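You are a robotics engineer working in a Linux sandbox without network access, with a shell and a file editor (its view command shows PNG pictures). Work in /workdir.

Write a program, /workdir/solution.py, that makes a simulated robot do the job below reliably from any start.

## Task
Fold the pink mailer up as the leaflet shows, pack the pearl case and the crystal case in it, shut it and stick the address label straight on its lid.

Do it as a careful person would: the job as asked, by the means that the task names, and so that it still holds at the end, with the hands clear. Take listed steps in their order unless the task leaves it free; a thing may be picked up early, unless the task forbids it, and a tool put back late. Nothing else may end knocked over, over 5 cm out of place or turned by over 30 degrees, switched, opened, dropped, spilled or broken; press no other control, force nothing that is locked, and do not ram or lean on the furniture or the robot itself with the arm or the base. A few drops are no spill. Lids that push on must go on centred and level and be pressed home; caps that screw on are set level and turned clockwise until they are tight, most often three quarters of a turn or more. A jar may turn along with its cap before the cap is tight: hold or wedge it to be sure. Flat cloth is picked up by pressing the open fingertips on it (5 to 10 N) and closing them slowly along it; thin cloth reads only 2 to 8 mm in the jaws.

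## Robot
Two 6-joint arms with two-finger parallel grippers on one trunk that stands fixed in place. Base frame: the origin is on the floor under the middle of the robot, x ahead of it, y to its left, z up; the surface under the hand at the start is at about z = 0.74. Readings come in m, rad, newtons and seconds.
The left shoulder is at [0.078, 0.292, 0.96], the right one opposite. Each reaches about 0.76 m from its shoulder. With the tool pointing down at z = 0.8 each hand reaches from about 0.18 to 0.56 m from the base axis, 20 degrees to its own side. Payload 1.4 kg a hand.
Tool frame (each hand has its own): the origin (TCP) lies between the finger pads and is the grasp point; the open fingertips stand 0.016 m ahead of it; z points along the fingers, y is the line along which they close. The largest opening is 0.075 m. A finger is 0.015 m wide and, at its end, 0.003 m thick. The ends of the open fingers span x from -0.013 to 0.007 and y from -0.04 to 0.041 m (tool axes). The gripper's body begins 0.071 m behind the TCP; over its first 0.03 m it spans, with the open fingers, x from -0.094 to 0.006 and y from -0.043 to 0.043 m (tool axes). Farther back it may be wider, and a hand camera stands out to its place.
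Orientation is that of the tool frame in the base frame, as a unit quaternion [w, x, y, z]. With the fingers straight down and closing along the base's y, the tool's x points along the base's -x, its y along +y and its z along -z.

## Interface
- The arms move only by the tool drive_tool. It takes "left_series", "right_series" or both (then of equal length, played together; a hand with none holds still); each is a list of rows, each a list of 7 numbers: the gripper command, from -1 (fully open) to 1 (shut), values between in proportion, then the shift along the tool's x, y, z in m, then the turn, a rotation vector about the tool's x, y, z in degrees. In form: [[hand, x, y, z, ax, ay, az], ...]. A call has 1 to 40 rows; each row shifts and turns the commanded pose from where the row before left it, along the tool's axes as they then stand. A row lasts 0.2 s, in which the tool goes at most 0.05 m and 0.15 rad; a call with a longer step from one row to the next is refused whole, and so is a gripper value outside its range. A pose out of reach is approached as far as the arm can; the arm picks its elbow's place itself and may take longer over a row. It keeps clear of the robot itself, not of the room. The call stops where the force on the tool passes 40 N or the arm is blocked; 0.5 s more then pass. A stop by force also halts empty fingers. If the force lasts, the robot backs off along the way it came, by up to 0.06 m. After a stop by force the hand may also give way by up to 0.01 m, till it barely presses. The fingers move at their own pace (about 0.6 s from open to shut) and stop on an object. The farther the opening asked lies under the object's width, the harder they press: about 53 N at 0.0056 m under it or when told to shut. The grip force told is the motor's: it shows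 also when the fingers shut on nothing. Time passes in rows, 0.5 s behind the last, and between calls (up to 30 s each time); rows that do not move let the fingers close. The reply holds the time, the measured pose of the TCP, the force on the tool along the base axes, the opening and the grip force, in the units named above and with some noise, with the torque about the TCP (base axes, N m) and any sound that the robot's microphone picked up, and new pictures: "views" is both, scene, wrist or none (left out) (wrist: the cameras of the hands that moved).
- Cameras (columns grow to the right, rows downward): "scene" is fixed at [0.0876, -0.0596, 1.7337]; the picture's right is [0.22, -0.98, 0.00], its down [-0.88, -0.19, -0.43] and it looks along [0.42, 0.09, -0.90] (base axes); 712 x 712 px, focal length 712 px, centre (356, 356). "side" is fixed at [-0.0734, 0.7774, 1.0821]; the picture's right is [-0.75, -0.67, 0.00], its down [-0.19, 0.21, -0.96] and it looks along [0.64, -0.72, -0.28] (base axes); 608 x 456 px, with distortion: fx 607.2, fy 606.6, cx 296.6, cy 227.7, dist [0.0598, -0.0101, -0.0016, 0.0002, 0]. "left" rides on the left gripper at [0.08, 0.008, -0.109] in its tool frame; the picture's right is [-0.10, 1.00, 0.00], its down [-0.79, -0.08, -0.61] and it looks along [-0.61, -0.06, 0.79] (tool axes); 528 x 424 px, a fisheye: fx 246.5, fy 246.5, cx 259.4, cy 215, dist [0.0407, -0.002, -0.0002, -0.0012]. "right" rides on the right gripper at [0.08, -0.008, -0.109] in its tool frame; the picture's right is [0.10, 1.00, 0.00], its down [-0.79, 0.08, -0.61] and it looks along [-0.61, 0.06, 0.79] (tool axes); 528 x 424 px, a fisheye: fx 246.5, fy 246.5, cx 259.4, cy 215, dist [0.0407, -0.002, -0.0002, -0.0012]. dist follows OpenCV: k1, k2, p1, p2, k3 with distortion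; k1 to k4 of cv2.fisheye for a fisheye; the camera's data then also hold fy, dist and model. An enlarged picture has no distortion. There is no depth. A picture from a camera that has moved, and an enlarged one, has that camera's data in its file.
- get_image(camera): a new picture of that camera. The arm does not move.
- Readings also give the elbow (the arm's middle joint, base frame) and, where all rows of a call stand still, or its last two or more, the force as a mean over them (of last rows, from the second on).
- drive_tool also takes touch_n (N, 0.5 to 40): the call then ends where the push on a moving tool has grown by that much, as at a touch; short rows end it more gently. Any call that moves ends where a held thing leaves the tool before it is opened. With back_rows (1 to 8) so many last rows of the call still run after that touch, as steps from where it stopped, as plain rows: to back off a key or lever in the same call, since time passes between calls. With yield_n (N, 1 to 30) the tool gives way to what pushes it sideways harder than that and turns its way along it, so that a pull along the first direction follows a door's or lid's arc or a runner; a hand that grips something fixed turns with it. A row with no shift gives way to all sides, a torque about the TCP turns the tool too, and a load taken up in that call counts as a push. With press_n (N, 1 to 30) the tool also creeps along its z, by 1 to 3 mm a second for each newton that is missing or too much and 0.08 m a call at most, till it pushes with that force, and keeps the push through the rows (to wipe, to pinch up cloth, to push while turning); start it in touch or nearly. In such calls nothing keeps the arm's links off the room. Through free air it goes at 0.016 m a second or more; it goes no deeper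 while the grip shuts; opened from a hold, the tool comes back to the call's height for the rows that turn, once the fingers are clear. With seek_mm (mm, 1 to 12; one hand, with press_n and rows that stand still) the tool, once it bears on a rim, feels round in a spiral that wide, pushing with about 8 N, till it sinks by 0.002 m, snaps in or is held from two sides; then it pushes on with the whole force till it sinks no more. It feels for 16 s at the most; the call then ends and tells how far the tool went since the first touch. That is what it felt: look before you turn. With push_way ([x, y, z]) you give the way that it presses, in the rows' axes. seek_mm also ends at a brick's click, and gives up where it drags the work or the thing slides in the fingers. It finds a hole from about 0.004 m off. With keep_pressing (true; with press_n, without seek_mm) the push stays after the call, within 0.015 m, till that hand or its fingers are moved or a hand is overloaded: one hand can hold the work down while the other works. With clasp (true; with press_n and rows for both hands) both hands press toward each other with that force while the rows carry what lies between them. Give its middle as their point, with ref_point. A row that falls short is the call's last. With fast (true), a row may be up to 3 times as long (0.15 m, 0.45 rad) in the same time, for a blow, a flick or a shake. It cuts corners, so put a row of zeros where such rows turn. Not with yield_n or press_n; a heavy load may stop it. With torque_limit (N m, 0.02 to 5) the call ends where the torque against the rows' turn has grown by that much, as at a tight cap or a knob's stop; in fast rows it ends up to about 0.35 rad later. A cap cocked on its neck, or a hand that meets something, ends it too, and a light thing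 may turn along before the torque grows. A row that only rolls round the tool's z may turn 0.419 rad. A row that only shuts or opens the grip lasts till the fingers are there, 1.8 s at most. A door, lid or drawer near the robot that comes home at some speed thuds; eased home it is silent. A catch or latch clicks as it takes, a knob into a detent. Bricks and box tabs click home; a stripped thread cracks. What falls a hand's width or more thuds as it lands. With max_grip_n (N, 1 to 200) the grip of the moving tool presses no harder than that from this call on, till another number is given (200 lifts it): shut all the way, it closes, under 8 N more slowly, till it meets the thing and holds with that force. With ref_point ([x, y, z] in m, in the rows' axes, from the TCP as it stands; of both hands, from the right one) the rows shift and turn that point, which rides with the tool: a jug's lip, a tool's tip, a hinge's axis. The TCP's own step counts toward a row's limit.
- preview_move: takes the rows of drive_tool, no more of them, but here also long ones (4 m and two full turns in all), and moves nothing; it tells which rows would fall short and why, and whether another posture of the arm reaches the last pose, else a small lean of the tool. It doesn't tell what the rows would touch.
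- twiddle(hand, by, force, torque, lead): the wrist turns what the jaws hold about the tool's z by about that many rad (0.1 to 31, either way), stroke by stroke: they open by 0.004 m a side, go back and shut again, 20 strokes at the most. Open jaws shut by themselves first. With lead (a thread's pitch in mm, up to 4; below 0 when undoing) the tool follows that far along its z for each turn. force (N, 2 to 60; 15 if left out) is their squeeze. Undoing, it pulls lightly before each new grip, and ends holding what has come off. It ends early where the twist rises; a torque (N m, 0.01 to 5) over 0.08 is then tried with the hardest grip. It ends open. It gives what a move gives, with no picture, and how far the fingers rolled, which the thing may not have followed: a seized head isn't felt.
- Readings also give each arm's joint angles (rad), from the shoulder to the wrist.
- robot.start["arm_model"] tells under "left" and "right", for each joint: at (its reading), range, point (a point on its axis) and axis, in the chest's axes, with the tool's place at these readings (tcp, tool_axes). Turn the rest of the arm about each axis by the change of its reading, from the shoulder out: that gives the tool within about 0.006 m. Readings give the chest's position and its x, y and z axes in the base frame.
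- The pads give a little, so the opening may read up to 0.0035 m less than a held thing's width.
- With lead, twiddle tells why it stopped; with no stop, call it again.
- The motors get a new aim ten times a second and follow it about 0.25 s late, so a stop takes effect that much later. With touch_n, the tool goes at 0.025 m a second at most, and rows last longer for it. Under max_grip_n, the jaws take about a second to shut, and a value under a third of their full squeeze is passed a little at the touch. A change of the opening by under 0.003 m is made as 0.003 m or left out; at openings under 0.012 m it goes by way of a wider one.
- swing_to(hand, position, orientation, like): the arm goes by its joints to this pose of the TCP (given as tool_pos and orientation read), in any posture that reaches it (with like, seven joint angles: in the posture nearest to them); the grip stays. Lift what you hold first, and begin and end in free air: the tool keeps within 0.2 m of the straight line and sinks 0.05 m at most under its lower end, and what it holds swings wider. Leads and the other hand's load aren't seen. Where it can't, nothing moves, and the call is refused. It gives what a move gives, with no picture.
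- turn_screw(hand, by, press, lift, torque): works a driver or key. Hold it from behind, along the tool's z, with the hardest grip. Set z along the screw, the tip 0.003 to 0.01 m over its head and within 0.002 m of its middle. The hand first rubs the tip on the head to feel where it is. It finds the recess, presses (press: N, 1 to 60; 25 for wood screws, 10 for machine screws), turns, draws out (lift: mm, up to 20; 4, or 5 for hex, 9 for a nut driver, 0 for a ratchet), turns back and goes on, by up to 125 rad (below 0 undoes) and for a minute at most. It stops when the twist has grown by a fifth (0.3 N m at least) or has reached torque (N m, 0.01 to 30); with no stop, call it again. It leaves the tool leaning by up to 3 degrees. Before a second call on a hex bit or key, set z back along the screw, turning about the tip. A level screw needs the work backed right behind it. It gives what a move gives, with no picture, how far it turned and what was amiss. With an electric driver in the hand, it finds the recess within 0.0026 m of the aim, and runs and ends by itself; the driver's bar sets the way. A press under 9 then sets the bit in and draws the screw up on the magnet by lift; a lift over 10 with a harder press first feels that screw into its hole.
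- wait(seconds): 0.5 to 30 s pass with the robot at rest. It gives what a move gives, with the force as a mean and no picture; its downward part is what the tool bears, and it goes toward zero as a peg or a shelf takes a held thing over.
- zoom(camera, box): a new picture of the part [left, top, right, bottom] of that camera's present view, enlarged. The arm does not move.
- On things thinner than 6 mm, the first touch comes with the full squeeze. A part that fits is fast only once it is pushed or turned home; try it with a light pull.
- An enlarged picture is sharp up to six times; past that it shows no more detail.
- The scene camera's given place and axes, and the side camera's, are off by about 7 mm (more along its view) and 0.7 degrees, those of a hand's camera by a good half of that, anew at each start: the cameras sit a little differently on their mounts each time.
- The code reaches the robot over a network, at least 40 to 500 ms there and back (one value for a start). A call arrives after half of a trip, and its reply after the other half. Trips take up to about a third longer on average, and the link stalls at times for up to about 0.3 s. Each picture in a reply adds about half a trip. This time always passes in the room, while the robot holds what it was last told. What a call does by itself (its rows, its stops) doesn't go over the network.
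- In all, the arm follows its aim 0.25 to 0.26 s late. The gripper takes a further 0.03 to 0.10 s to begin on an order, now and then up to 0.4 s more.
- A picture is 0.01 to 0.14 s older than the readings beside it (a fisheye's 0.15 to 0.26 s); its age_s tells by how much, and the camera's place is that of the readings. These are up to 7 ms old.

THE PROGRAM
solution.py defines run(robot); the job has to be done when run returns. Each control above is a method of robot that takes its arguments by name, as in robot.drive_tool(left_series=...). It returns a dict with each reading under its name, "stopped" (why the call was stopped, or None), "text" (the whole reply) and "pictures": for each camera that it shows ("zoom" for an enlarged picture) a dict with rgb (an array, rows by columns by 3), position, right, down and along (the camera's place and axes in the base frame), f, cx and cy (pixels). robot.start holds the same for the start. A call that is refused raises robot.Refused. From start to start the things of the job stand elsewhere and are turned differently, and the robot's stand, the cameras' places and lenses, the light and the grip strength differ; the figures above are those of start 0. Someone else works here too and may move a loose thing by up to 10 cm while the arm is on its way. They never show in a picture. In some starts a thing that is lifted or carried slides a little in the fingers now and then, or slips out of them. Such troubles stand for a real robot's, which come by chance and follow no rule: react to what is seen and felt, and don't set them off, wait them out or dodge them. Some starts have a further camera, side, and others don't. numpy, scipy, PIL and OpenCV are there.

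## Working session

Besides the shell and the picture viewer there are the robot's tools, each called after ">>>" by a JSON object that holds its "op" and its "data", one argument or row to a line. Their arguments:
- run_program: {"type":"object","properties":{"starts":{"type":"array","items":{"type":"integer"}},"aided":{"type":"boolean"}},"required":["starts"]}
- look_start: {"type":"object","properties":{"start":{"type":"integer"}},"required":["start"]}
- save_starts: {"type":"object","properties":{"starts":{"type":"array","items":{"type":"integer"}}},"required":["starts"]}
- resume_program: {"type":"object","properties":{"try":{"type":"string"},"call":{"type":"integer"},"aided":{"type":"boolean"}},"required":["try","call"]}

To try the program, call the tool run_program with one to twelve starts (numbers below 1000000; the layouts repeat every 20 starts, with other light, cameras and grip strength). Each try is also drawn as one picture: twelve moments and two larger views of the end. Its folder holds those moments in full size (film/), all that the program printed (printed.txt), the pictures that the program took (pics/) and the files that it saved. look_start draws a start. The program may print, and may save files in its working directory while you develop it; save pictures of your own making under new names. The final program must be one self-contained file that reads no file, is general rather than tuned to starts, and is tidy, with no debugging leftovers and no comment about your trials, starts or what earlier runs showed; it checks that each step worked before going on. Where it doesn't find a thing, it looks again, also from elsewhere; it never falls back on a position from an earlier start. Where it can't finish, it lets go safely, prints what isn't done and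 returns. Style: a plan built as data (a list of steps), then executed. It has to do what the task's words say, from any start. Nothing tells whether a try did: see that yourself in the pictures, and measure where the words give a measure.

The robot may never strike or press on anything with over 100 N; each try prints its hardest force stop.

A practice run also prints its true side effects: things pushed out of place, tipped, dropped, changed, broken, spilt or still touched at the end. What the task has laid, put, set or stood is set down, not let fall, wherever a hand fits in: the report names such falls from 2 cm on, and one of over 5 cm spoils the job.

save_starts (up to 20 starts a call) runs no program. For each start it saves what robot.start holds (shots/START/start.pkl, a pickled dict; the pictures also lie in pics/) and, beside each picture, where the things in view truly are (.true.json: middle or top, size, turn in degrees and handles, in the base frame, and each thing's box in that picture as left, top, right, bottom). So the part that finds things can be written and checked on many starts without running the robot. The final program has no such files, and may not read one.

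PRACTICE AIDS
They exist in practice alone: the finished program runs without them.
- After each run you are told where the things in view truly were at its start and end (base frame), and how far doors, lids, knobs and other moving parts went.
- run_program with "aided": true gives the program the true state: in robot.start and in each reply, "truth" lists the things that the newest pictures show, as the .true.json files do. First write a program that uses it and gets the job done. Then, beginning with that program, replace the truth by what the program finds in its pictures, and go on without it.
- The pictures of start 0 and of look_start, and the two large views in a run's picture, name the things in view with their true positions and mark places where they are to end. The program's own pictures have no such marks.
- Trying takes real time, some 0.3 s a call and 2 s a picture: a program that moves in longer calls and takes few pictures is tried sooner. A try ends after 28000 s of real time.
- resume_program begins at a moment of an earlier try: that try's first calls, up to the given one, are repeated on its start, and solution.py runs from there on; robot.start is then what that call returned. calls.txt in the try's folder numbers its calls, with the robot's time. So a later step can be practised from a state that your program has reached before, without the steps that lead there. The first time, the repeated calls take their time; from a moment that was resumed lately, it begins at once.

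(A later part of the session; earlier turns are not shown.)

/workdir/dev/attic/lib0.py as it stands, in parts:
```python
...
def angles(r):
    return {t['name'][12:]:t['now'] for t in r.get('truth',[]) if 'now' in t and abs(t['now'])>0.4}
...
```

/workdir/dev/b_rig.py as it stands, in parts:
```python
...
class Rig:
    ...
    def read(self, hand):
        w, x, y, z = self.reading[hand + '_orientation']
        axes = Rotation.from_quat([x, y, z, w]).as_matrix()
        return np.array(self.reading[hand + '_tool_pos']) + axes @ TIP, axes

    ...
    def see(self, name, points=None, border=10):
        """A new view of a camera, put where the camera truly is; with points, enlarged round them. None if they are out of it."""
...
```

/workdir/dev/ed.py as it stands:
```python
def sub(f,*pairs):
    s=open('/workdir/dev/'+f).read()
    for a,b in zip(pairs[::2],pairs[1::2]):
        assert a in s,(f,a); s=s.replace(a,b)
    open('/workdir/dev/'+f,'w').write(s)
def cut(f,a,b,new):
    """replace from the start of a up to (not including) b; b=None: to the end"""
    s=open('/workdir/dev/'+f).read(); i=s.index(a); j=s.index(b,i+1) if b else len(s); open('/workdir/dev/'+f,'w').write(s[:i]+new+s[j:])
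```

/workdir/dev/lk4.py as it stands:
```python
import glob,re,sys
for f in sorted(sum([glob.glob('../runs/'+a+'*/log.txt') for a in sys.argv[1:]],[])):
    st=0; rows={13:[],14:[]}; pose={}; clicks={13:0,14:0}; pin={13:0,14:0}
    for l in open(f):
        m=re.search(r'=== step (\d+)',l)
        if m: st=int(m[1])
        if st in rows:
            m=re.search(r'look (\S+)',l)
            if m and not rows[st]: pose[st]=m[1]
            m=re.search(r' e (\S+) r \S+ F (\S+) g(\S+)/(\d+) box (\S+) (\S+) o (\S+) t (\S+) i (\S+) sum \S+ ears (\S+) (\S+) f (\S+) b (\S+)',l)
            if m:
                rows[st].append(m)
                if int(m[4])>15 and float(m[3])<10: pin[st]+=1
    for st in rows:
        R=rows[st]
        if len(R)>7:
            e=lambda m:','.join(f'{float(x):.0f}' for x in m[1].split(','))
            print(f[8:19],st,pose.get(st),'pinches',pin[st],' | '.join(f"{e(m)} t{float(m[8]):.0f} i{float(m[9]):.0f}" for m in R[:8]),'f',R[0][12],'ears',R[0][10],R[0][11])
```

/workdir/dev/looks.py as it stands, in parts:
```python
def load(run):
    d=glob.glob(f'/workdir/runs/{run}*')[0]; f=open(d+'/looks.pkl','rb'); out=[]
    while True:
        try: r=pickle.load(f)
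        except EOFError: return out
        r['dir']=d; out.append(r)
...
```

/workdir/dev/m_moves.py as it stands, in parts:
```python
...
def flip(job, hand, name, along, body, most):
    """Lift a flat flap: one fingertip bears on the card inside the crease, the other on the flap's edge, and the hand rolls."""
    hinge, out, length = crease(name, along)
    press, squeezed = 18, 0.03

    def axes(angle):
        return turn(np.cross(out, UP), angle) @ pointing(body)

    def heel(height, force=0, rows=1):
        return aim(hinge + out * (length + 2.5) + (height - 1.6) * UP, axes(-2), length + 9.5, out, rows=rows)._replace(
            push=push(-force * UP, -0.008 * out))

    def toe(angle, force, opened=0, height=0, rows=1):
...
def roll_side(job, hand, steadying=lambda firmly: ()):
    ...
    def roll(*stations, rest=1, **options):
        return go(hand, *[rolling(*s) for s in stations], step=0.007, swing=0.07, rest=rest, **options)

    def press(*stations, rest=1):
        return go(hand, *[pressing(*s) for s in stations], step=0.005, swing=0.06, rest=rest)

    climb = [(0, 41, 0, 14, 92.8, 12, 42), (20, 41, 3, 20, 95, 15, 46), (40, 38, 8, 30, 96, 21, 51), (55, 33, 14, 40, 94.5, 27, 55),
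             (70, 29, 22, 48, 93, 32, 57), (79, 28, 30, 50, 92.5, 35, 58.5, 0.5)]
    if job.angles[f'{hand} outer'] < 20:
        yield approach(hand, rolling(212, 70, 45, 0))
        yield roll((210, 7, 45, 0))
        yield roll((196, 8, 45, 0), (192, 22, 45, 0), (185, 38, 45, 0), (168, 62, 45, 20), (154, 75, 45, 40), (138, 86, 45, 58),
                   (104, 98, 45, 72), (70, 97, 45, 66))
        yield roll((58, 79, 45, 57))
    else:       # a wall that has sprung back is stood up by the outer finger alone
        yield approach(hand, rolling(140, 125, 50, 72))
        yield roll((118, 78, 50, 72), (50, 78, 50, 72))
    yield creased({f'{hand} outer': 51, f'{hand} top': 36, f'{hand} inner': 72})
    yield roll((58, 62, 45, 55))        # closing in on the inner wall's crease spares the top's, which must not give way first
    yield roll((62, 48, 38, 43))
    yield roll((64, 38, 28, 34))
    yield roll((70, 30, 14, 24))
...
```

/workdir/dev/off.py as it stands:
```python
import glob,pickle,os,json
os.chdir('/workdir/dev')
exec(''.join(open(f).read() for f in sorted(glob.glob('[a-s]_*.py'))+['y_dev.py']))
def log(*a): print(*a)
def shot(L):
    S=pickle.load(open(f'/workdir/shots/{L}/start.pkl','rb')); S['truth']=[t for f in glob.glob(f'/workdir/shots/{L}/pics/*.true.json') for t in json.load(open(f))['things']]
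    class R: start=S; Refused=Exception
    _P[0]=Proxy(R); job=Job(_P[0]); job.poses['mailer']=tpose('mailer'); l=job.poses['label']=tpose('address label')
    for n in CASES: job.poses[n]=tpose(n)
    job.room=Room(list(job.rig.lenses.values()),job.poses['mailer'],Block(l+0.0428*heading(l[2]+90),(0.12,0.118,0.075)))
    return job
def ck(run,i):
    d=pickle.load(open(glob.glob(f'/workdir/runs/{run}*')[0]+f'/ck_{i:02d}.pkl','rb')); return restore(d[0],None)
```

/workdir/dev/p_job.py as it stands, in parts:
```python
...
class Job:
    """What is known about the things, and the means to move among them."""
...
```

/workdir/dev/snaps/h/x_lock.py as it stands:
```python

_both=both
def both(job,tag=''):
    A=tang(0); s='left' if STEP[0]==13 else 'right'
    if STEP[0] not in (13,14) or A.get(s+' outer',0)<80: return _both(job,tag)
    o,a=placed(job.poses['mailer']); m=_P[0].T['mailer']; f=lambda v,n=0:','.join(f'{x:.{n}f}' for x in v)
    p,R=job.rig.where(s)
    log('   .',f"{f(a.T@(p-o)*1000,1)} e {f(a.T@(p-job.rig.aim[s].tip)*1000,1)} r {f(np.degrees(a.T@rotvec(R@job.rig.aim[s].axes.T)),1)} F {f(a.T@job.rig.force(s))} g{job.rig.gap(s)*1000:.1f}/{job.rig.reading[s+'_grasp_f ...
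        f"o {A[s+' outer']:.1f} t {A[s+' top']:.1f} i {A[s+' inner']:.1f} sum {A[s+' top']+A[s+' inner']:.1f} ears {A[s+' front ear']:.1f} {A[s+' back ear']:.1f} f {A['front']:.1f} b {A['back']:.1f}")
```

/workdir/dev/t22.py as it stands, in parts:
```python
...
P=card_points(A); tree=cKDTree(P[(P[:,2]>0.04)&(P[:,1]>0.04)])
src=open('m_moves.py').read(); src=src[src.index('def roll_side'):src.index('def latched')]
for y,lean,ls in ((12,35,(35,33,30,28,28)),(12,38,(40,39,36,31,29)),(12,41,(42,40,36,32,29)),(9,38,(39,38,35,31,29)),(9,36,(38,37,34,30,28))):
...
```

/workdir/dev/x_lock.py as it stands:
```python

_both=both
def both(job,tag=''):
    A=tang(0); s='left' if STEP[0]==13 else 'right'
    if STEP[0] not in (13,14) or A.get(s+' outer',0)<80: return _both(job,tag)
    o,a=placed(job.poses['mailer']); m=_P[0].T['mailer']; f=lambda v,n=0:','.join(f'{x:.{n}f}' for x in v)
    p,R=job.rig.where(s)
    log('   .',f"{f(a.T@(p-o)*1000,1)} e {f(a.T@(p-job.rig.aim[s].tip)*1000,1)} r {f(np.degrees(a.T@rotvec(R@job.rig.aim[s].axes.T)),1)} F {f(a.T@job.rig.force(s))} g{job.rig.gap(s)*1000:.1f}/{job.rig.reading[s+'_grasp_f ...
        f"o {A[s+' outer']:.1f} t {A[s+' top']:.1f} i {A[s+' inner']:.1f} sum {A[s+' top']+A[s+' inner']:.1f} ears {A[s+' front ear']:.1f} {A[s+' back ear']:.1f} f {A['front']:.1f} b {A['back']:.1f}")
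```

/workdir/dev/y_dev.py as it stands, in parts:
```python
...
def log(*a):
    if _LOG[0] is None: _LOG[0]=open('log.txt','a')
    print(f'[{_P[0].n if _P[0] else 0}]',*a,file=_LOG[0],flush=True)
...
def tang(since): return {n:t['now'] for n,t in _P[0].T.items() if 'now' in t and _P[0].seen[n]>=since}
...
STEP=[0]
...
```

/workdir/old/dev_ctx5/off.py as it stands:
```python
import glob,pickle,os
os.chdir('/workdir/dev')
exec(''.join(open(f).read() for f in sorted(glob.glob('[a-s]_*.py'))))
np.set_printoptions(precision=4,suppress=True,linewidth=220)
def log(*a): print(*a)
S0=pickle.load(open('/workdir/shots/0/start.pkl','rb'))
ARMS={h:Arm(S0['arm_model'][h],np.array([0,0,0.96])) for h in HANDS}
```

```bash
cd /workdir/dev; W=190 ./seg 120_start79 372 516 | cut -c1-190 | grep -v '^\[4[0-9][0-9]\] \. .* o 9' | head -70; python3 lk4.py 120
```

```text
[373] . r R 102,28,23 e 3,-5,-3 F -0.5,0.4,6.6 g2  | box 2,1,1 -1 t0 rbe=62
[376] look 347,-21,-91 d-2,-3,-2 e-3,-1,-0.4 q0.85 b=90 rbe=62
[378] gL -1.3,0.9,0.0 q0.89
[379] . l R 98,33,23 e 3,-5,-3 F 1.0,0.1,6.1 g2 | L -211,13,7 e -1,1,-0 F -0.5,-0.2,0.9 g0  | box -1,3,2 0 t0 
[380] . l R 98,33,23 e 3,-5,-3 F 0.0,-0.2,5.1 g2 | L -98,18,74 e -4,6,0 F -3.3,-0.5,3.0 g67  | box -1,3,1 0 t0 li=99 lo=41 lt=14
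[381] . l R 98,33,23 e 3,-5,-3 F -0.2,0.2,4.7 g2 | L -78,13,61 e 0,1,2 F -0.4,-0.4,1.2 g57  | box 0,3,1 0 t0 li=132 lo=19 lt=12
[382] . l R 98,33,23 e 3,-5,-3 F 0.4,1.0,5.4 g2 | L -78,14,44 e -0,2,2 F -0.1,-0.9,1.9 g54  | box 0,3,1 0 t0 li=149 lo=15
[383] . l R 98,33,23 e 3,-5,-3 F -0.1,0.5,4.2 g2 | L -77,15,39 e 2,3,4 F -0.2,0.3,1.0 g44  | box 0,3,1 0 t0 lo=11 lt=8
[384] . l R 98,33,23 e 3,-5,-3 F 0.4,1.3,3.8 g2 | L -76,14,33 e 3,2,3 F 0.0,-0.1,-0.2 g34  | box 0,3,1 0 t0 li=146
[385] . l R 98,33,23 e 3,-5,-3 F -0.7,-0.2,5.2 g2 | L -81,15,29 e 1,3,2 F -1.3,0.3,1.1 g24  | box 0,3,1 0 t0 li=115 lt=4
[386] . l R 98,33,23 e 3,-5,-3 F -0.9,0.4,4.5 g2 | L -89,12,15 e 0,0,1 F -0.8,-0.3,0.4 g16  | box 0,2,1 0 t0 li=83
[387] . l R 98,33,23 e 3,-5,-3 F -0.4,0.1,5.1 g2 | L -89,12,15 e -0,0,1 F 0.2,0.5,-0.1 g5  | box 0,2,1 0 t0 lbe=86 lfe=87
[389] . l R 98,33,23 e 3,-5,-3 F -0.4,-0.3,5.4 g2 | L -90,13,16 e 0,1,0 F 0.2,1.0,-0.1 g14  | box 0,2,1 0 t0 
[390] . l R 98,33,23 e 3,-5,-3 F -0.1,0.2,4.7 g2 | L -85,15,47 e 0,1,1 F 0.6,0.2,-0.7 g30  | box 0,2,1 0 t0 
[391] . l R 98,33,23 e 3,-5,-3 F 0.2,0.8,6.1 g2 | L -86,13,49 e -2,-0,-2 F 0.3,0.4,-0.9 g51  | box 0,2,1 0 t0 
[392] . l R 98,33,23 e 3,-5,-3 F -1.0,0.8,5.5 g2 | L -85,12,46 e -4,-3,-5 F -1.2,0.4,3.3 g51  | box 0,2,1 0 t0 lfe=85
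[393] . l R 98,33,23 e 3,-5,-3 F 0.3,0.4,4.9 g2 | L -83,7,40 e 0,-6,-6 F -0.4,-0.9,-0.1 g58  | box 0,2,1 0 t0 lfe=81
[394] . l R 98,33,23 e 3,-5,-3 F -0.8,0.2,4.8 g2 | L -87,8,39 e 2,-6,-7 F -1.2,-0.8,0.6 g58 apart 25 | box 0,2,1 0 t0 lfe=76
[395] . l R 98,33,23 e 3,-5,-3 F -0.4,0.8,5.5 g2 | L -88,6,36 e 0,-7,-8 F 0.4,0.0,8.2 g58 apart 25 | box 0,2,1 0 t0 lfe=72
[396] . r R 100,31,25 e 1,-5,-3 F -0.6,-0.0,0.4 g2 | L -88,8,36 e 1,-6,-8 F 0.3,-0.3,7.8 g58 apart 26 | box -1,-0,1 -1 t0 lfe=76
[397] . l R 100,31,25 e 1,-5,-3 F -0.5,0.2,0.5 g2 | L -89,7,35 e -0,-6,-9 F 1.3,-1.3,16.1 g58 apart 26 | box -1,-0,1 -1 t0 
[398] . r R 100,31,25 e 1,-5,-3 F -1.5,-0.8,0.1 g2 | L -89,7,35 e -0,-6,-9 F 0.9,-2.1,15.8 g58 apart 26 | box -1,-0,1 -1 t0 
[399] . l R 100,30,25 e 1,-6,-3 F -1.0,-0.2,0.0 g2 | L -90,7,34 e -1,-6,-11 F 1.0,-3.6,21.9 g58 apart 26 | box -1,-0,1 -1 t0 
[400] . r R 100,31,25 e 1,-5,-3 F -1.7,-0.1,0.9 g2 | L -90,7,34 e -1,-6,-11 F 0.9,-2.8,21.2 g58 apart 26 | box -1,-0,1 -1 t0 
[401] . l R 100,31,25 e 1,-5,-3 F -1.3,-0.6,0.6 g2 | L -87,7,40 e -5,-9,-8 F 0.2,0.8,-0.5 g55  | box 0,0,1 -1 t0 lbe=82
[402] . r R 101,26,24 e 2,-7,-2 F -0.5,1.1,3.6 g2 | L -87,7,40 e -5,-9,-8 F 1.2,0.2,-1.0 g55  | box 1,-1,2 -2 t0 
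[403] . l R 101,26,24 e 2,-7,-2 F -0.4,0.8,3.5 g2 | L -87,13,43 e -0,1,1 F -0.2,0.1,-0.7 g13  | box 1,-1,2 -2 t0 
[404] . l R 101,27,24 e 2,-7,-2 F 0.4,0.2,3.7 g2 | L -89,14,15 e 1,2,1 F -0.7,-0.5,0.4 g15  | box 1,-1,1 -2 t0 
[405] . l R 100,26,24 e 1,-7,-2 F -0.0,0.8,5.5 g2 | L -89,12,14 e 1,0,-0 F -0.1,0.1,-0.5 g6  | box -1,-2,2 -2 t0 lbe=89 lfe=90
[407] . l R 100,26,24 e 1,-7,-2 F -0.8,0.4,6.0 g2 | L -91,13,16 e 1,1,-0 F 1.2,1.2,-0.2 g14  | box -1,-2,2 -2 t0 
[408] . l R 100,26,24 e 1,-7,-2 F -0.2,0.4,5.3 g2 | L -87,15,47 e -0,1,-0 F -0.1,-0.3,0.2 g30  | box -1,-2,2 -2 t0 
[409] . l R 100,26,24 e 1,-7,-2 F -1.1,1.1,4.2 g2 | L -88,12,49 e -2,-1,-2 F 0.1,-0.9,-0.8 g48  | box -1,-2,2 -2 t0 
[410] . l R 100,26,24 e 1,-7,-2 F -0.5,0.1,4.7 g2 | L -87,9,44 e -5,-6,-7 F 0.1,0.2,1.8 g48  | box 1,-5,2 0 t0 lfe=82
[411] . l R 100,26,24 e 1,-7,-2 F -0.0,0.9,5.4 g2 | L -86,7,40 e -1,-6,-6 F -1.2,0.3,0.6 g58  | box 2,-7,2 1 t0 lfe=79 rbe=64
[412] . l R 100,26,24 e 1,-7,-2 F -0.4,0.3,5.3 g2 | L -91,9,40 e -0,-4,-6 F -0.8,-0.2,1.5 g58 apart 28 | box 2,-7,1 1 t0 lfe=71
[413] . l R 100,26,24 e 1,-7,-2 F -1.4,1.5,2.9 g2 | L -93,8,37 e -2,-5,-8 F -0.9,-4.2,12.9 g58 apart 28 | box 2,-7,1 1 t0 lbe=88
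[414] . r R 100,28,25 e 1,-8,-3 F -0.5,-0.3,-0.1 g2 | L -92,9,37 e -2,-5,-8 F -1.0,-0.4,9.1 g59 apart 28 | box 2,-7,1 1 t0 
[415] . l R 101,28,25 e 2,-8,-3 F -0.7,-1.0,-0.3 g2 | L -93,8,36 e -3,-5,-9 F 0.1,-0.9,17.2 g59 apart 28 | box 2,-7,1 1 t0 
[416] . r R 101,28,25 e 2,-8,-3 F -0.8,-0.3,0.0 g2 | L -93,8,36 e -3,-5,-9 F 0.0,-0.5,16.4 g59 apart 28 | box 2,-7,1 1 t0 
[417] . l R 101,28,25 e 2,-8,-3 F -0.7,-0.1,0.1 g2 | L -94,8,35 e -3,-5,-10 F 0.9,-2.6,23.0 g59 apart 28 | box 2,-7,1 1 t0 
[418] . r R 101,28,25 e 2,-8,-3 F -1.3,0.4,-0.1 g2 | L -94,8,35 e -3,-5,-10 F 0.7,-2.0,22.3 g59 apart 28 | box 2,-7,1 1 t0 
[419] . l R 101,28,25 e 2,-8,-3 F -0.4,-1.2,0.1 g2 | L -89,7,41 e -5,-9,-7 F 1.0,0.8,-0.5 g56  | box 2,-7,1 1 t0 lfe=76
[420] . r R 102,25,24 e 3,-8,-3 F -0.5,-1.7,4.3 g2 | L -89,6,41 e -5,-9,-8 F 1.0,0.2,0.0 g56  | box 3,-7,2 1 t0 lfe=74
[421] . l R 102,26,24 e 3,-8,-3 F -1.3,-0.8,4.2 g2 | L -88,13,43 e 1,1,1 F -0.3,-0.1,-0.2 g14  | box 1,-3,2 -1 t0 lfe=76 rbe=61
[422] . l R 102,26,24 e 3,-8,-3 F 0.4,0.9,4.5 g2 | L -92,13,14 e 0,1,0 F -1.3,-0.0,0.0 g15  | box 1,-3,2 -1 t0 lbe=85
[423] . l R 102,26,24 e 3,-8,-3 F -0.7,-0.6,4.2 g2 | L -92,13,15 e 0,1,1 F 0.6,0.0,-1.0 g6  | box 1,-3,2 -1 t0 lbe=79
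[425] . l R 102,26,24 e 3,-8,-3 F -1.4,-0.4,4.8 g2 | L -91,13,15 e -0,1,-1 F -1.1,0.4,-0.3 g14  | box 1,-3,2 -1 t0 
[426] . l R 102,26,24 e 3,-8,-3 F -0.1,-0.4,4.1 g2 | L -86,15,47 e -0,2,0 F -0.7,-0.8,1.1 g30  | box 1,-3,2 -1 t0 
[427] . l R 102,26,24 e 3,-8,-3 F 0.1,0.5,5.2 g2 | L -86,13,49 e -2,-1,-2 F 1.0,0.8,-0.1 g51  | box 0,-2,2 -2 t0 
[428] . l R 102,26,24 e 3,-8,-3 F -1.8,-0.6,5.9 g2 | L -86,9,44 e -5,-6,-6 F -0.8,1.4,1.5 g51  | box 1,-2,1 -2 t0 
[429] . l R 102,26,24 e 3,-8,-3 F -1.1,-0.0,5.4 g2 | L -85,7,40 e -1,-7,-6 F -1.2,0.4,-0.6 g58  | box 1,-3,2 -1 t0 
[430] . l R 102,26,24 e 3,-8,-3 F -1.0,-0.0,5.3 g2 | L -89,8,39 e -0,-5,-6 F -1.4,-1.3,0.8 g58 apart 27 | box 1,-3,2 -2 t0 lfe=72
[431] . l R 102,26,24 e 3,-8,-3 F -1.6,1.0,3.4 g2 | L -91,8,36 e -2,-6,-8 F 0.4,-1.7,10.6 g58 apart 27 | box 1,-3,1 -2 t0 
[432] . r R 102,30,25 e 3,-6,-3 F -1.2,0.4,-0.4 g2 | L -91,8,36 e -2,-5,-8 F 1.1,-1.1,9.1 g58 apart 27 | box 2,-1,1 -1 t0 lfe=68
[433] . l R 102,30,25 e 3,-6,-3 F -1.2,-0.6,0.3 g2 | L -92,8,35 e -2,-5,-9 F 1.3,-1.9,16.9 g58 apart 27 | box 2,-2,1 -1 t0 
[434] . r R 102,30,25 e 3,-6,-3 F -2.0,0.3,-0.4 g2 | L -92,8,35 e -2,-5,-9 F 0.7,-1.2,16.5 g58 apart 27 | box 2,-1,1 -1 t0 
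[435] . l R 102,30,25 e 3,-6,-3 F -2.3,-1.3,-0.4 g2 | L -92,8,35 e -3,-6,-10 F 1.9,-1.8,21.1 g58 apart 27 | box 2,-1,1 -1 t0 
[436] . r R 102,30,25 e 3,-6,-3 F -2.1,-0.3,-0.1 g2 | L -92,8,35 e -3,-6,-10 F 0.9,-2.1,21.2 g58 apart 27 | box 2,-1,1 -1 t0 
[437] . l R 102,30,25 e 3,-6,-3 F -0.3,-1.3,-0.3 g2 | L -87,7,41 e -5,-8,-8 F 1.2,0.2,-0.4 g55  | box 2,-2,1 -1 t0 lfe=74
[438] . r R 104,25,23 e 5,-8,-3 F 1.4,-2.9,8.6 g2 | L -87,7,41 e -5,-8,-8 F 2.1,0.2,0.2 g55  | box 3,-3,1 -2 t0 lfe=71
[439] . l R 103,26,24 e 4,-7,-2 F -0.1,-1.2,6.7 g2 | L -88,14,43 e -0,2,1 F -0.5,-1.5,1.6 g13  | box 3,-3,1 -1 t0 lfe=76
[440] . l R 103,26,24 e 4,-7,-2 F 1.2,0.1,6.6 g2 | L -95,14,102 e -1,2,1 F -0.9,0.1,-0.9 g44  | box 3,-3,1 -1 t0 
[441] TROUBLE the left wall has not clicked home
[444] look 342,-25,-92 d-5,-4,-1 e-2,-1,-0.4 q0.87 b=89 lfe=88 lbe=81 lo=11 lt=12 li=74
[445] . r R 102,28,24 e 4,-6,-2 F 1.5,-1.9,8.4 g2  | box 2,2,1 -3 t0 f=82
[448] look 341,-28,-95 d-1,-3,-3 e-3,-1,-0.1 q0.82 b=89 lfe=79 rbe=63
[450] gL -1.2,-0.6,0.0 q0.89
[451] . l R 98,33,24 e 4,-6,-2 F -0.4,-0.9,5.7 g2 | L -211,13,7 e -1,1,0 F 1.0,0.2,0.6 g0  | box -1,3,1 0 t0 
[452] . l R 98,33,24 e 4,-6,-2 F 0.7,-0.2,5.0 g2 | L -96,12,74 e -3,0,-0 F -1.2,0.1,0.2 g66  | box -1,3,2 0 t0 li=115 lo=13
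[453] . l R 98,33,24 e 4,-6,-2 F -0.2,-0.3,6.4 g2 | L -80,13,59 e -2,1,0 F -0.7,-0.3,1.2 g57  | box -1,3,1 0 t0 lbe=80 li=138
120_start70 13 356,-20,-90 pinches 1 -0,0,-1 t7 i36 | -1,-0,1 t13 i49 | 2,2,5 t14 i70 | 2,3,3 t12 i102 | 1,3,1 t12 i123 | 1,2,1 t12 i138 | 4,1,1 t40 i128 | 1,0,0 t56 i124 f 83.8 ears 97.0 95.3
120_start70 14 385,-1,-79 pinches 1 1,-1,-1 t7 i36 | 1,-0,2 t13 i46 | -2,2,5 t14 i69 | -2,2,5 t13 i97 | -2,2,4 t11 i118 | -3,3,3 t10 i137 | -6,5,5 t37 i131 | -3,4,5 t54 i124 f 89.7 ears 96.8 92.7
120_start71 13 387,-3,-88 pinches 0 -2,-2,-1 t8 i37 | 0,-1,2 t12 i46 | 2,1,6 t14 i64 | 3,1,7 t14 i88 | 3,2,5 t11 i114 | 3,1,3 t10 i137 | 6,4,4 t37 i130 | 3,2,2 t56 i124 f 85.6 ears 94.1 91.1
120_start71 14 426,139,-90 pinches 1 1,-0,1 t7 i36 | -1,0,2 t13 i49 | -3,2,6 t14 i68 | -5,3,5 t13 i96 | -4,3,5 t11 i115 | -4,3,4 t10 i135 | -7,6,8 t34 i132 | -4,5,7 t54 i126 f 89.7 ears 96.3 94.4
120_start72 13 368,2,-90 pinches 0 -0,-0,1 t7 i33 | -0,-0,3 t14 i47 | 2,2,7 t15 i68 | 3,3,6 t12 i97 | 2,3,4 t11 i120 | 2,3,3 t10 i139 | 6,6,5 t39 i129 | 2,5,4 t56 i123 f 85.7 ears 95.9 91.9
120_start72 14 359,74,-90 pinches 0 1,0,-0 t8 i36 | -0,1,3 t12 i44 | -2,3,7 t14 i61 | -3,4,6 t14 i90 | -4,4,5 t11 i115 | -4,3,4 t10 i135 | -7,6,7 t34 i132 | -4,5,5 t54 i125 f 89.9 ears 95.9 93.9
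120_start74 13 341,-1,-91 pinches 1 -1,1,-0 t7 i35 | 0,2,1 t13 i48 | 2,4,6 t14 i66 | 4,5,5 t12 i94 | 2,5,3 t10 i120 | 3,4,2 t10 i139 | 7,7,5 t37 i130 | 4,6,4 t55 i124 f 85.9 ears 95.4 91.7
120_start74 14 None pinches 0 1,1,-0 t7 i36 | -0,2,1 t13 i48 | -2,3,5 t14 i70 | -4,4,5 t13 i98 | -4,4,4 t10 i120 | -4,3,2 t9 i139 | -8,7,5 t36 i131 | -4,6,4 t55 i124 f 88.0 ears 93.6 91.8
120_start75 13 355,5,-89 pinches 0 -0,-1,-0 t7 i34 | 1,-0,2 t14 i50 | 3,2,6 t14 i70 | 3,2,5 t12 i97 | 2,2,4 t10 i120 | 3,2,2 t9 i137 | 5,5,5 t39 i129 | 2,4,4 t56 i123 f 85.1 ears 97.3 93.6
120_start75 14 None pinches 1 1,1,1 t7 i37 | -1,1,4 t12 i47 | -3,2,6 t14 i68 | -4,4,6 t12 i97 | -3,5,4 t10 i119 | -3,4,3 t9 i138 | -6,5,4 t39 i130 | -3,5,3 t55 i124 f 88.0 ears 95.8 93.7
120_start77 13 370,-5,-92 pinches 2 -5,6,2 t8 i33 | -3,7,4 t14 i45 | -1,9,8 t14 i65 | -2,10,8 t14 i92 | -2,10,6 t13 i115 | -1,10,6 t13 i132 | 2,9,8 t37 i130 | -0,8,6 t53 i126 f 84.4 ears 91.1 92.4
120_start77 14 382,92,-91 pinches 1 1,0,1 t7 i37 | -1,1,3 t12 i48 | -4,2,6 t14 i66 | -4,3,6 t12 i95 | -5,4,5 t10 i118 | -5,3,4 t10 i137 | -8,6,8 t34 i132 | -5,6,6 t55 i125 f 89.9 ears 93.2 91.0
120_start78 13 354,-0,-90 pinches 1 -0,1,-2 t7 i38 | 0,2,2 t12 i52 | 2,5,6 t12 i70 | 2,5,5 t12 i96 | 1,5,2 t10 i123 | 1,4,1 t10 i140 | 5,7,6 t35 i131 | 3,6,4 t50 i128 f 87.2 ears 96.6 94.3
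120_start78 14 None pinches 0 2,-0,-0 t6 i29 | 1,0,0 t20 i46 | -2,4,6 t23 i63 | -3,4,5 t23 i90 | -2,4,5 t21 i111 | -2,4,3 t20 i130 | -6,6,4 t37 i130 | -3,6,4 t56 i124 f 88.1 ears 95.1 96.2
```

```bash
cd /workdir/dev; W=170 ./seg 120_start79 280 373 | grep -E 'look|step|lbe|lfe' | cut -c1-170; for s in 70 71 72 74 75 77 78 79; do python3 - <<EOF
exec(open('/workdir/dev/off.py').read()); exec(open('/workdir/dev/looks.py').read())
r=[r for r in load('120_start$s') if r['kind']=='look' and r['step']==13 and 'right back ear' in r['bent']][0]
print($s,{k:r['tangles'].get(k) for k in ('left front ear','left back ear','front','back','left inner')})
EOF
done
```

```text
[282] look 328,-2,-89 d-1,0,0 e-3,-0,0.1 q0.92 f=24
[282] === step 9 raise the front wall cpu 51
[289] . l L -66,24,23 e -0,-0,6 F 0.9,0.8,15.5 g75 | R 56,-0,-2 e 1,-0,-3 F 3.6,-0.1,19.5 g0  | box -0,3,1 -0 t0 f=146 lfe=-23 rfe=-23
[291] . l L -65,-25,99 e 1,0,1 F -0.1,0.2,-0.6 g75 | R 56,-0,-2 e 1,-0,-3 F 3.5,-0.2,21.8 g0  | box -1,3,1 -0 t0 f=87 lfe=-11 rfe=-11
[298] look 330,-2,-89 d1,0,-0 e-2,-1,0.1 q0.88 f=86 lfe=0/-11 rfe=0/-11
[298] === step 10 fold the right front ear cpu 53
[317] look 332,-2,-89 d2,0,0 e-2,-1,0.4 q0.89 lfe=0/-11 rfe=99
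[317] === step 11 fold the left front ear cpu 54
[326] . l R 42,-50,24 e 0,2,-1 F 0.3,-0.2,6.5 g2 | L -78,-44,21 e -3,0,-2 F -1.5,-1.1,0.5 g25  | box -1,5,1 -0 t0 lfe=131
[327] . l R 42,-50,23 e 0,3,-2 F 0.5,0.1,7.0 g2 | L -68,-47,22 e -1,3,-1 F -0.7,0.6,-0.8 g13  | box 0,5,1 -0 t0 lfe=161
[329] . l R 42,-50,23 e 0,2,-2 F -0.5,0.8,7.3 g2 | L -101,-44,72 e 0,2,-1 F -0.7,0.2,-0.3 g44  | box 0,5,1 -0 t0 lfe=95
[336] look 335,-2,-89 d3,-1,-1 e-2,-0,-0.3 q0.91 lfe=96
[336] === step 12 lift the back wall cpu 57
[344] look 334,-2,-89 d-0,0,-0 e-2,-0,-0.4 q0.91 
[357] look 334,-3,-89 d0,-0,-0 e-2,-1,-0.4 q0.93 b=33
[357] === step 13 lock the left side wall cpu 59
[361] look 349,-18,-90 d-1,2,0 e-2,0,0.2 q0.92 
70 {'left front ear': None, 'left back ear': 95.3, 'front': 83.8, 'back': 91.0, 'left inner': None}
71 {'left front ear': None, 'left back ear': None, 'front': 85.6, 'back': 91.1, 'left inner': None}
72 {'left front ear': None, 'left back ear': 91.9, 'front': 85.7, 'back': 90.4, 'left inner': None}
74 {'left front ear': None, 'left back ear': None, 'front': 85.9, 'back': 90.4, 'left inner': None}
75 {'left front ear': None, 'left back ear': 93.7, 'front': 85.1, 'back': 91.0, 'left inner': None}
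77 {'left front ear': None, 'left back ear': 92.4, 'front': 84.4, 'back': 91.6, 'left inner': None}
78 {'left front ear': None, 'left back ear': 94.3, 'front': 87.2, 'back': 91.7, 'left inner': None}
79 {'left front ear': None, 'left back ear': 91.6, 'front': 86.9, 'back': 90.9, 'left inner': None}
```

View /workdir/runs/120_start79/film.png

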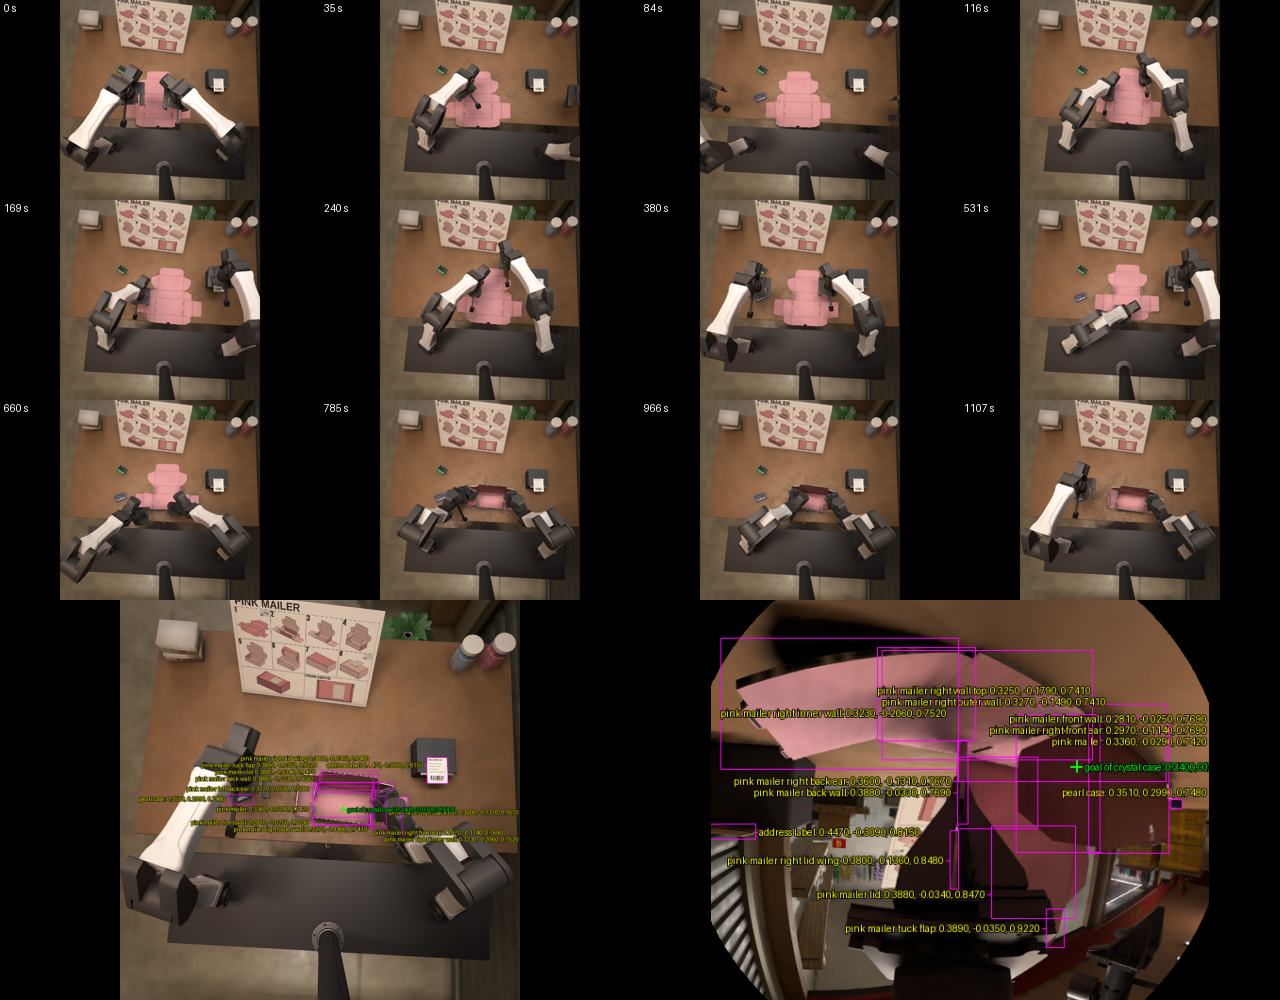

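```bash
cd /workdir/dev; python3 - <<'EOF'
import sys; sys.path.insert(0,'/workdir/dev')
from ed import *
sub('m_moves.py',"""    press, squeezed = 18, 0.03
""","""    press, squeezed, most = 18, 0.03, most - int(np.clip(job.angles[name], 0, 13))
""")
sub('m_moves.py',"""        yield roll((196, 8, 45, 0), (192, 22, 45, 0), (185, 38, 45, 0), (168, 62, 45, 20), (154, 75, 45, 40), (138, 86, 45, 58),
                   (104, 98, 45, 72), (70, 97, 45, 66))
""","""        yield roll((196, 7, 45, 0), (176, 8, 45, 0), (170, 14, 45, 0), (168, 28, 45, 0), (163, 44, 45, 0), (156, 60, 45, 16),
                   (148, 74, 45, 38), (136, 86, 45, 58), (104, 98, 45, 72), (70, 97, 45, 66))
""")
EOF
cat > x_split.py <<'EOF'

_go2=Job.go
def go_split(s,h,aims,**k):
    if STEP[0] in(13,14) and len(aims)==10:
        for a in aims:
            _go2(s,h,[a],**k); s.rig.see(h); A=tang(0); log('   z',*[f"{n[0]}{A[h+' '+n]:.0f}" for n in('outer','top','inner')])
    else: _go2(s,h,aims,**k)
Job.go=go_split
EOF
./bld -r 120_start79 13 -s 15 x_lock.py x_split.py
```

```text
resume: try 120_start79 call 357
built 160251
```

>>> {"op": "resume_program", "data": {
  "try": "120_start79",
  "call": 357,
  "aided": true
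}}

```text
start 79: the program ran to its end; ended at 2484 s after 717 calls; force stops 0; side effects: parcel back is still touched; picture: runs/121_start79/film.png
truly, at the start (base frame, m): pink mailer middle [0.282, 0.052, 0.741], turned -88.0 degrees; pearl case middle [0.351, 0.299, 0.748], turned 116.0 degrees; pink mailer inside top [0.286, 0.052, 0.742], turned -88.0 degrees; crystal case middle [0.533, 0.303, 0.748], turned 60.0 degrees; address label middle [0.447, -0.309, 0.815], turned -88.0 degrees; pink mailer right outer wall middle [0.286, -0.068, 0.741], turned to -0.0 degrees (shut 90.0, open 0.0); pink mailer right wall top middle [0.287, -0.098, 0.741], turned to 0.0 degrees (shut 90.0, open 0.0); pink mailer right front ear middle [0.208, -0.063, 0.741], turned to -0.0 degrees (shut 90.0, open 0.0); pink mailer right inner wall middle [0.288, -0.128, 0.741], turned to 0.0 degrees (shut 90.0, open 0.0); pink mailer right back ear middle [0.364, -0.058, 0.741], turned to 0.0 degrees (shut 90.0, open 0.0); pink mailer front wall middle [0.203, 0.049, 0.741], turned to -0.0 degrees (shut 90.0, open 0.0); pink mailer back wall middle [0.361, 0.054, 0.741], turned to -0.0 degrees (shut 90.0, open 0.0); pink mailer left outer wall middle [0.278, 0.171, 0.741], turned to -0.0 degrees (shut 90.0, open 0.0); pink mailer left wall top middle [0.277, 0.201, 0.741], turned to 0.0 degrees (shut 90.0, open 0.0); pink mailer right lid wing middle [0.444, -0.045, 0.741], turned to 0.0 degrees (shut 90.0, open 0.0); pink mailer left inner wall middle [0.275, 0.231, 0.741], turned to 0.0 degrees (shut 90.0, open 0.0)
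truly, at the end (base frame, m): pink mailer middle [0.246, -0.323, 0.839], turned -179.0 degrees; pearl case middle [0.351, 0.299, 0.748], turned 116.0 degrees; pink mailer inside top [0.243, -0.326, 0.837], turned -179.0 degrees; crystal case middle [0.533, 0.303, 0.748], turned 60.0 degrees; address label middle [0.447, -0.309, 0.815], turned -88.0 degrees; pink mailer front wall middle [0.298, -0.301, 0.893], turned to 22.3 degrees (shut 90.0, open 0.0); pink mailer right front ear middle [0.233, -0.325, 0.956], turned to 86.2 degrees (shut 90.0, open 0.0); pink mailer right outer wall middle [0.161, -0.325, 0.924], turned to 1.0 degrees (shut 90.0, open 0.0); pink mailer right wall top middle [0.14, -0.326, 0.945], turned to 1.2 degrees (shut 90.0, open 0.0); pink mailer left front ear middle [0.361, -0.323, 0.829], turned to 89.3 degrees (shut 90.0, open 0.0); pink mailer right inner wall middle [0.124, -0.337, 0.967], turned to 23.6 degrees (shut 90.0, open 0.0); pink mailer left inner wall middle [0.315, -0.349, 0.787], turned to 97.3 degrees (shut 90.0, open 0.0); pink mailer left wall top middle [0.325, -0.373, 0.792], turned to 81.9 degrees (shut 90.0, open 0.0); pink mailer right lid wing middle [0.168, -0.445, 0.904], turned to -0.5 degrees (shut 90.0, open 0.0); pink mailer lid middle [0.24, -0.443, 0.832], turned to -0.4 degrees (shut 90.0, open 0.0); label feeder middle [0.49, -0.307, 0.777], turned -88.0 degrees
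truly, parts that move: pink mailer right outer wall turns from 90 (shut) to 0 (open) degrees: -0 at the start, -1.9 to 8.9 on the way, 1 at the end; pink mailer right wall top turns from 90 (shut) to 0 (open) degrees: 0 at the start, -1.9 to 6.7 on the way, 1.2 at the end; pink mailer right front ear turns from 90 (shut) to 0 (open) degrees: -0 at the start, -24.8 to 162.9 on the way, 86.2 at the end; pink mailer right inner wall turns from 90 (shut) to 0 (open) degrees: 0 at the start, 0 to 47.1 on the way, 23.6 at the end; pink mailer right back ear turns from 90 (shut) to 0 (open) degrees: 0 at the start, 0 to 155.1 on the way, 75.6 at the end; pink mailer front wall turns from 90 (shut) to 0 (open) degrees: -0 at the start, -0 to 146.3 on the way, 22.3 at the end; pink mailer back wall turns from 90 (shut) to 0 (open) degrees: -0 at the start, -0.1 to 91.6 on the way, 87.9 at the end; pink mailer left outer wall turns from 90 (shut) to 0 (open) degrees: -0 at the start, -0.2 to 105.8 on the way, 89.5 at the end
```

```bash
cd /workdir/dev; grep '  z ' ../runs/121_start79/log.txt | cut -d' ' -f6- | tr '\n' '|'; echo; ./sm 121_start79 | cut -c1-600; python3 lk4.py 121
```

```text
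o0 t1 i29|o-0 t4 i40|o2 t6 i45|o9 t6 i42|o14 t7 i44|o22 t8 i47|o30 t8 i47|o39 t8 i48|o25 t3 i37|o57 t2 i33|
121_start79 #13 T[462:left wall has not clicked home] T[536:left wall has not clicked home] T[608:left wall has not clicked home] T[641:left hand has missed its hold] T[643:drive_tool was refused: row 1 steps farther than a row can; ] T[719:left wall has not clicked home] gL[728:-5.7,0.9,0.0 q0.75] clickclick #14 d ![774:left forearm leant on something, up to 18 N] L[781:d4,-32,-45 q0.92] d L[790:d15,-45,-49 q0.90] d L[799:d16,-49,-54 q0.91] d L[808:d-59,-46,-47 q0.90] d d L[826:d-1,-79,-66 q0.89] d L[835:d16,-55,-68 q0.87] d L[844:d13,-56,-59 q0.87] d L[853:d15,-62,-64 q0.83] d L[862:d15,-61,
121_start79 13 347,-20,-91 pinches 4 6,8,15 t-5 i29 | 9,16,28 t-12 i31 | 12,21,32 t-52 i78 | 15,23,30 t-59 i96 | 18,25,24 t-107 i161 | -2,6,2 t-48 i81 | -6,8,1 t-50 i63 | -11,3,-3 t-19 i62 f 86.9 ears 95.1 91.6
```

```bash
cd /workdir/dev; W=170 ./seg 121_start79 378 410 | cut -c1-200 | sed 's/.*| L/L/' ; ./sm 121_start79 | cut -c600-1800
```

```text
[378] gL -1.5,0.7,0.0 q0.87
L -211,12,7 e -1,-0,0 F 0.8,-0.6,0.6 g0  | box -1,3,1 0 t0 
L -196,12,8 e 0,0,1 F -1.0,-0.4,0.7 g0  | box -1,3,1 0 t0 
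[381] z o0 t1 i29
L -178,13,9 e -2,1,1 F -2.3,-0.2,0.3 g0  | box -1,3,1 0 t0 li=40 lt=4
[383] z o-0 t4 i40
L -171,14,15 e -1,2,1 F -0.0,1.0,-0.7 g0  | box -1,2,1 0 t0 li=45 lo=2 lt=6
[385] z o2 t6 i45
L -168,13,28 e -0,1,0 F -0.2,0.4,-1.7 g0  | box -1,2,1 0 t0 li=42 lo=9
[387] z o9 t6 i42
L -164,12,42 e -1,0,-2 F -0.5,0.5,-0.7 g0  | box -1,2,1 0 t0 lo=14
[389] z o14 t7 i44
L -164,13,52 e -2,1,-2 F -0.9,-0.6,-1.3 g16  | box -1,2,1 0 t0 li=47 lo=22 lt=8
[391] z o22 t8 i47
L -164,13,58 e -3,1,-2 F -0.8,0.3,-1.3 g38  | box -1,2,1 1 t0 lo=30
[393] z o30 t8 i47
L -158,13,63 e -2,1,-2 F -0.8,0.2,-0.2 g58  | box -1,2,1 1 t0 lo=39
[395] z o39 t8 i48
L -130,13,72 e -1,1,-0 F -0.7,-0.1,0.5 g72  | box -1,2,1 1 t0 li=37 lo=25 lt=3
[397] z o25 t3 i37
L -99,17,75 e -5,5,1 F -5.8,-2.8,5.1 g67  | box 0,2,1 0 t0 li=33 lo=57
[399] z o57 t2 i33
[400] . -72.3,20.1,73.8 e 5.8,8.1,15.0 r 3.3,-2.3,-0.6 F -1,-3,7 g57.7/6 box 1.1,3.9,1.0 0.2 o 89.5 t -4.6 i 28.6 sum 24.0 ears 95.1 91.6 f 86.9 b 90.9
[401] !! ['stopped in row 3 (left hand): the held thing left the tool; the commanded pose is now the measured one']
[402] . -68.5,27.7,70.6 e 9.0,15.7,28.0 r 5.8,-4.3,-0.1 F -10,-9,20 g56.2/14 box 4.9,12.0,1.0 -1.8 o 90.7 t -11.9 i 30.8 sum 18.9 ears 97.5 99.6 f 86.9 b 90.9
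[403] . -66.9,32.8,66.9 e 12.1,20.8,32.1 r 7.1,-4.8,0.3 F -14,-13,22 g50.4/21 box 4.9,15.0,1.0 -2.8 o 91.0 t -52.5 i 78.1 sum 25.6 ears 105.3 110.4 f 86.9 b 90.9
[404] . -63.7,35.2,59.6 e 15.3,23.2,29.6 r 7.6,-3.9,-1.1 F -10,-10,24 g50.4/29 box 5.8,18.0,1.0 -3.8 o 91.1 t -58.7 i 96.5 sum 37.8 ears 106.2 112.6 f 86.9 b 90.9
[405] . -64.1,36.6,50.8 e 17.6,24.6,23.7 r 7.1,-2.9,-1.9 F -3,-4,16 g49.8/25 box 5.8,18.0,2.0 -3.8 o 90.7 t -106.7 i 161.2 sum 54.5 ears 95.8 97.9 f 86.9 b 90.9
L -91,34,33 e -2,22,19 F -6.3,-4.7,20.8 g50  | box 8,19,2 -2 t1 li=163 lt=-51
L -91,34,32 e -2,22,18 F -7.0,-6.2,22.6 g50  | box 9,19,2 -2 t1 
L -93,34,32 e -0,22,16 F -3.6,0.1,14.9 g50  | box 9,19,2 -2 t1 lfe=90 lo=55
L -94,11,43 e -7,-2,-4 F -0.5,0.3,1.3 g29  | box 4,7,1 2 t0 lfe=86 li=146 lo=33 lt=-27 rbe=65
,-65 q0.86] d L[872:d-69,-441,3 q0.09] L[877:d-106,-359,7 q0.19] L[882:d-109,-342,5 q0.12] L[887:d-88,-412,-1 q0.12] L[892:d-133,-385,2 q0.19] T[892:mailer is not to be seen] L[898:d-85,-434,-7 q0.08] L[903:d-83,-392,2 q0.20] L[908:d-146,-417,13 q0.15] L[913:d-96,-433,5 q0.10] L[918:d-147,-574,-7 q0.23] T[918:mailer is not to be seen] L[924:d-85,-440,-7 q0.10] L[929:d-83,-397,2 q0.19] L[934:d-141,-401,20 q0.18] L[939:d-92,-436,4 q0.10] L[944:d-156,-399,1 q0.18] T[944:mailer is not to be seen] L[950:d-84,-439,-6 q0.08] L[955:d-86,-402,18 q0.18] L[960:d-114,-392,11 q0.16] L[965:d-95,-400,-5 q0.18] L[970:d-129,-387,-1 q0.17] T[970:mailer is not to be seen] L[976:d-84,-441,-6 q0.09] L[981:d-82,-392,1 q0.21] L[986:d-138,-405,6 q0.14] L[991:d-114,-351,-4 q0.18] L[996:d-151,-398,5 q0.21] T[996:mailer is not to be seen] L[1002:d-83,-441,-6 q0.08] L[1007:d-83,-393,2 q0.19] L[1012:d-150,-412,10 q0.15] L[1017:d-94,-432,4 q0.11] L[1022:d-151,-398,-1 q0.19] T[1022:mailer is not to be seen] L[1028:d-82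,-441,-6 q0.09] L[1033:d-80,-390,3 q0.25] L[1038:d-142,-408,8 q0.17] L[1043:d-116,-351,-3 q0.23] L[1048:d-153,-398,3 q0.18] T[1048:mailer is not to be seen] L[1054:d-81,-442,-5 q0.07] L[1059:d-80,-3
```

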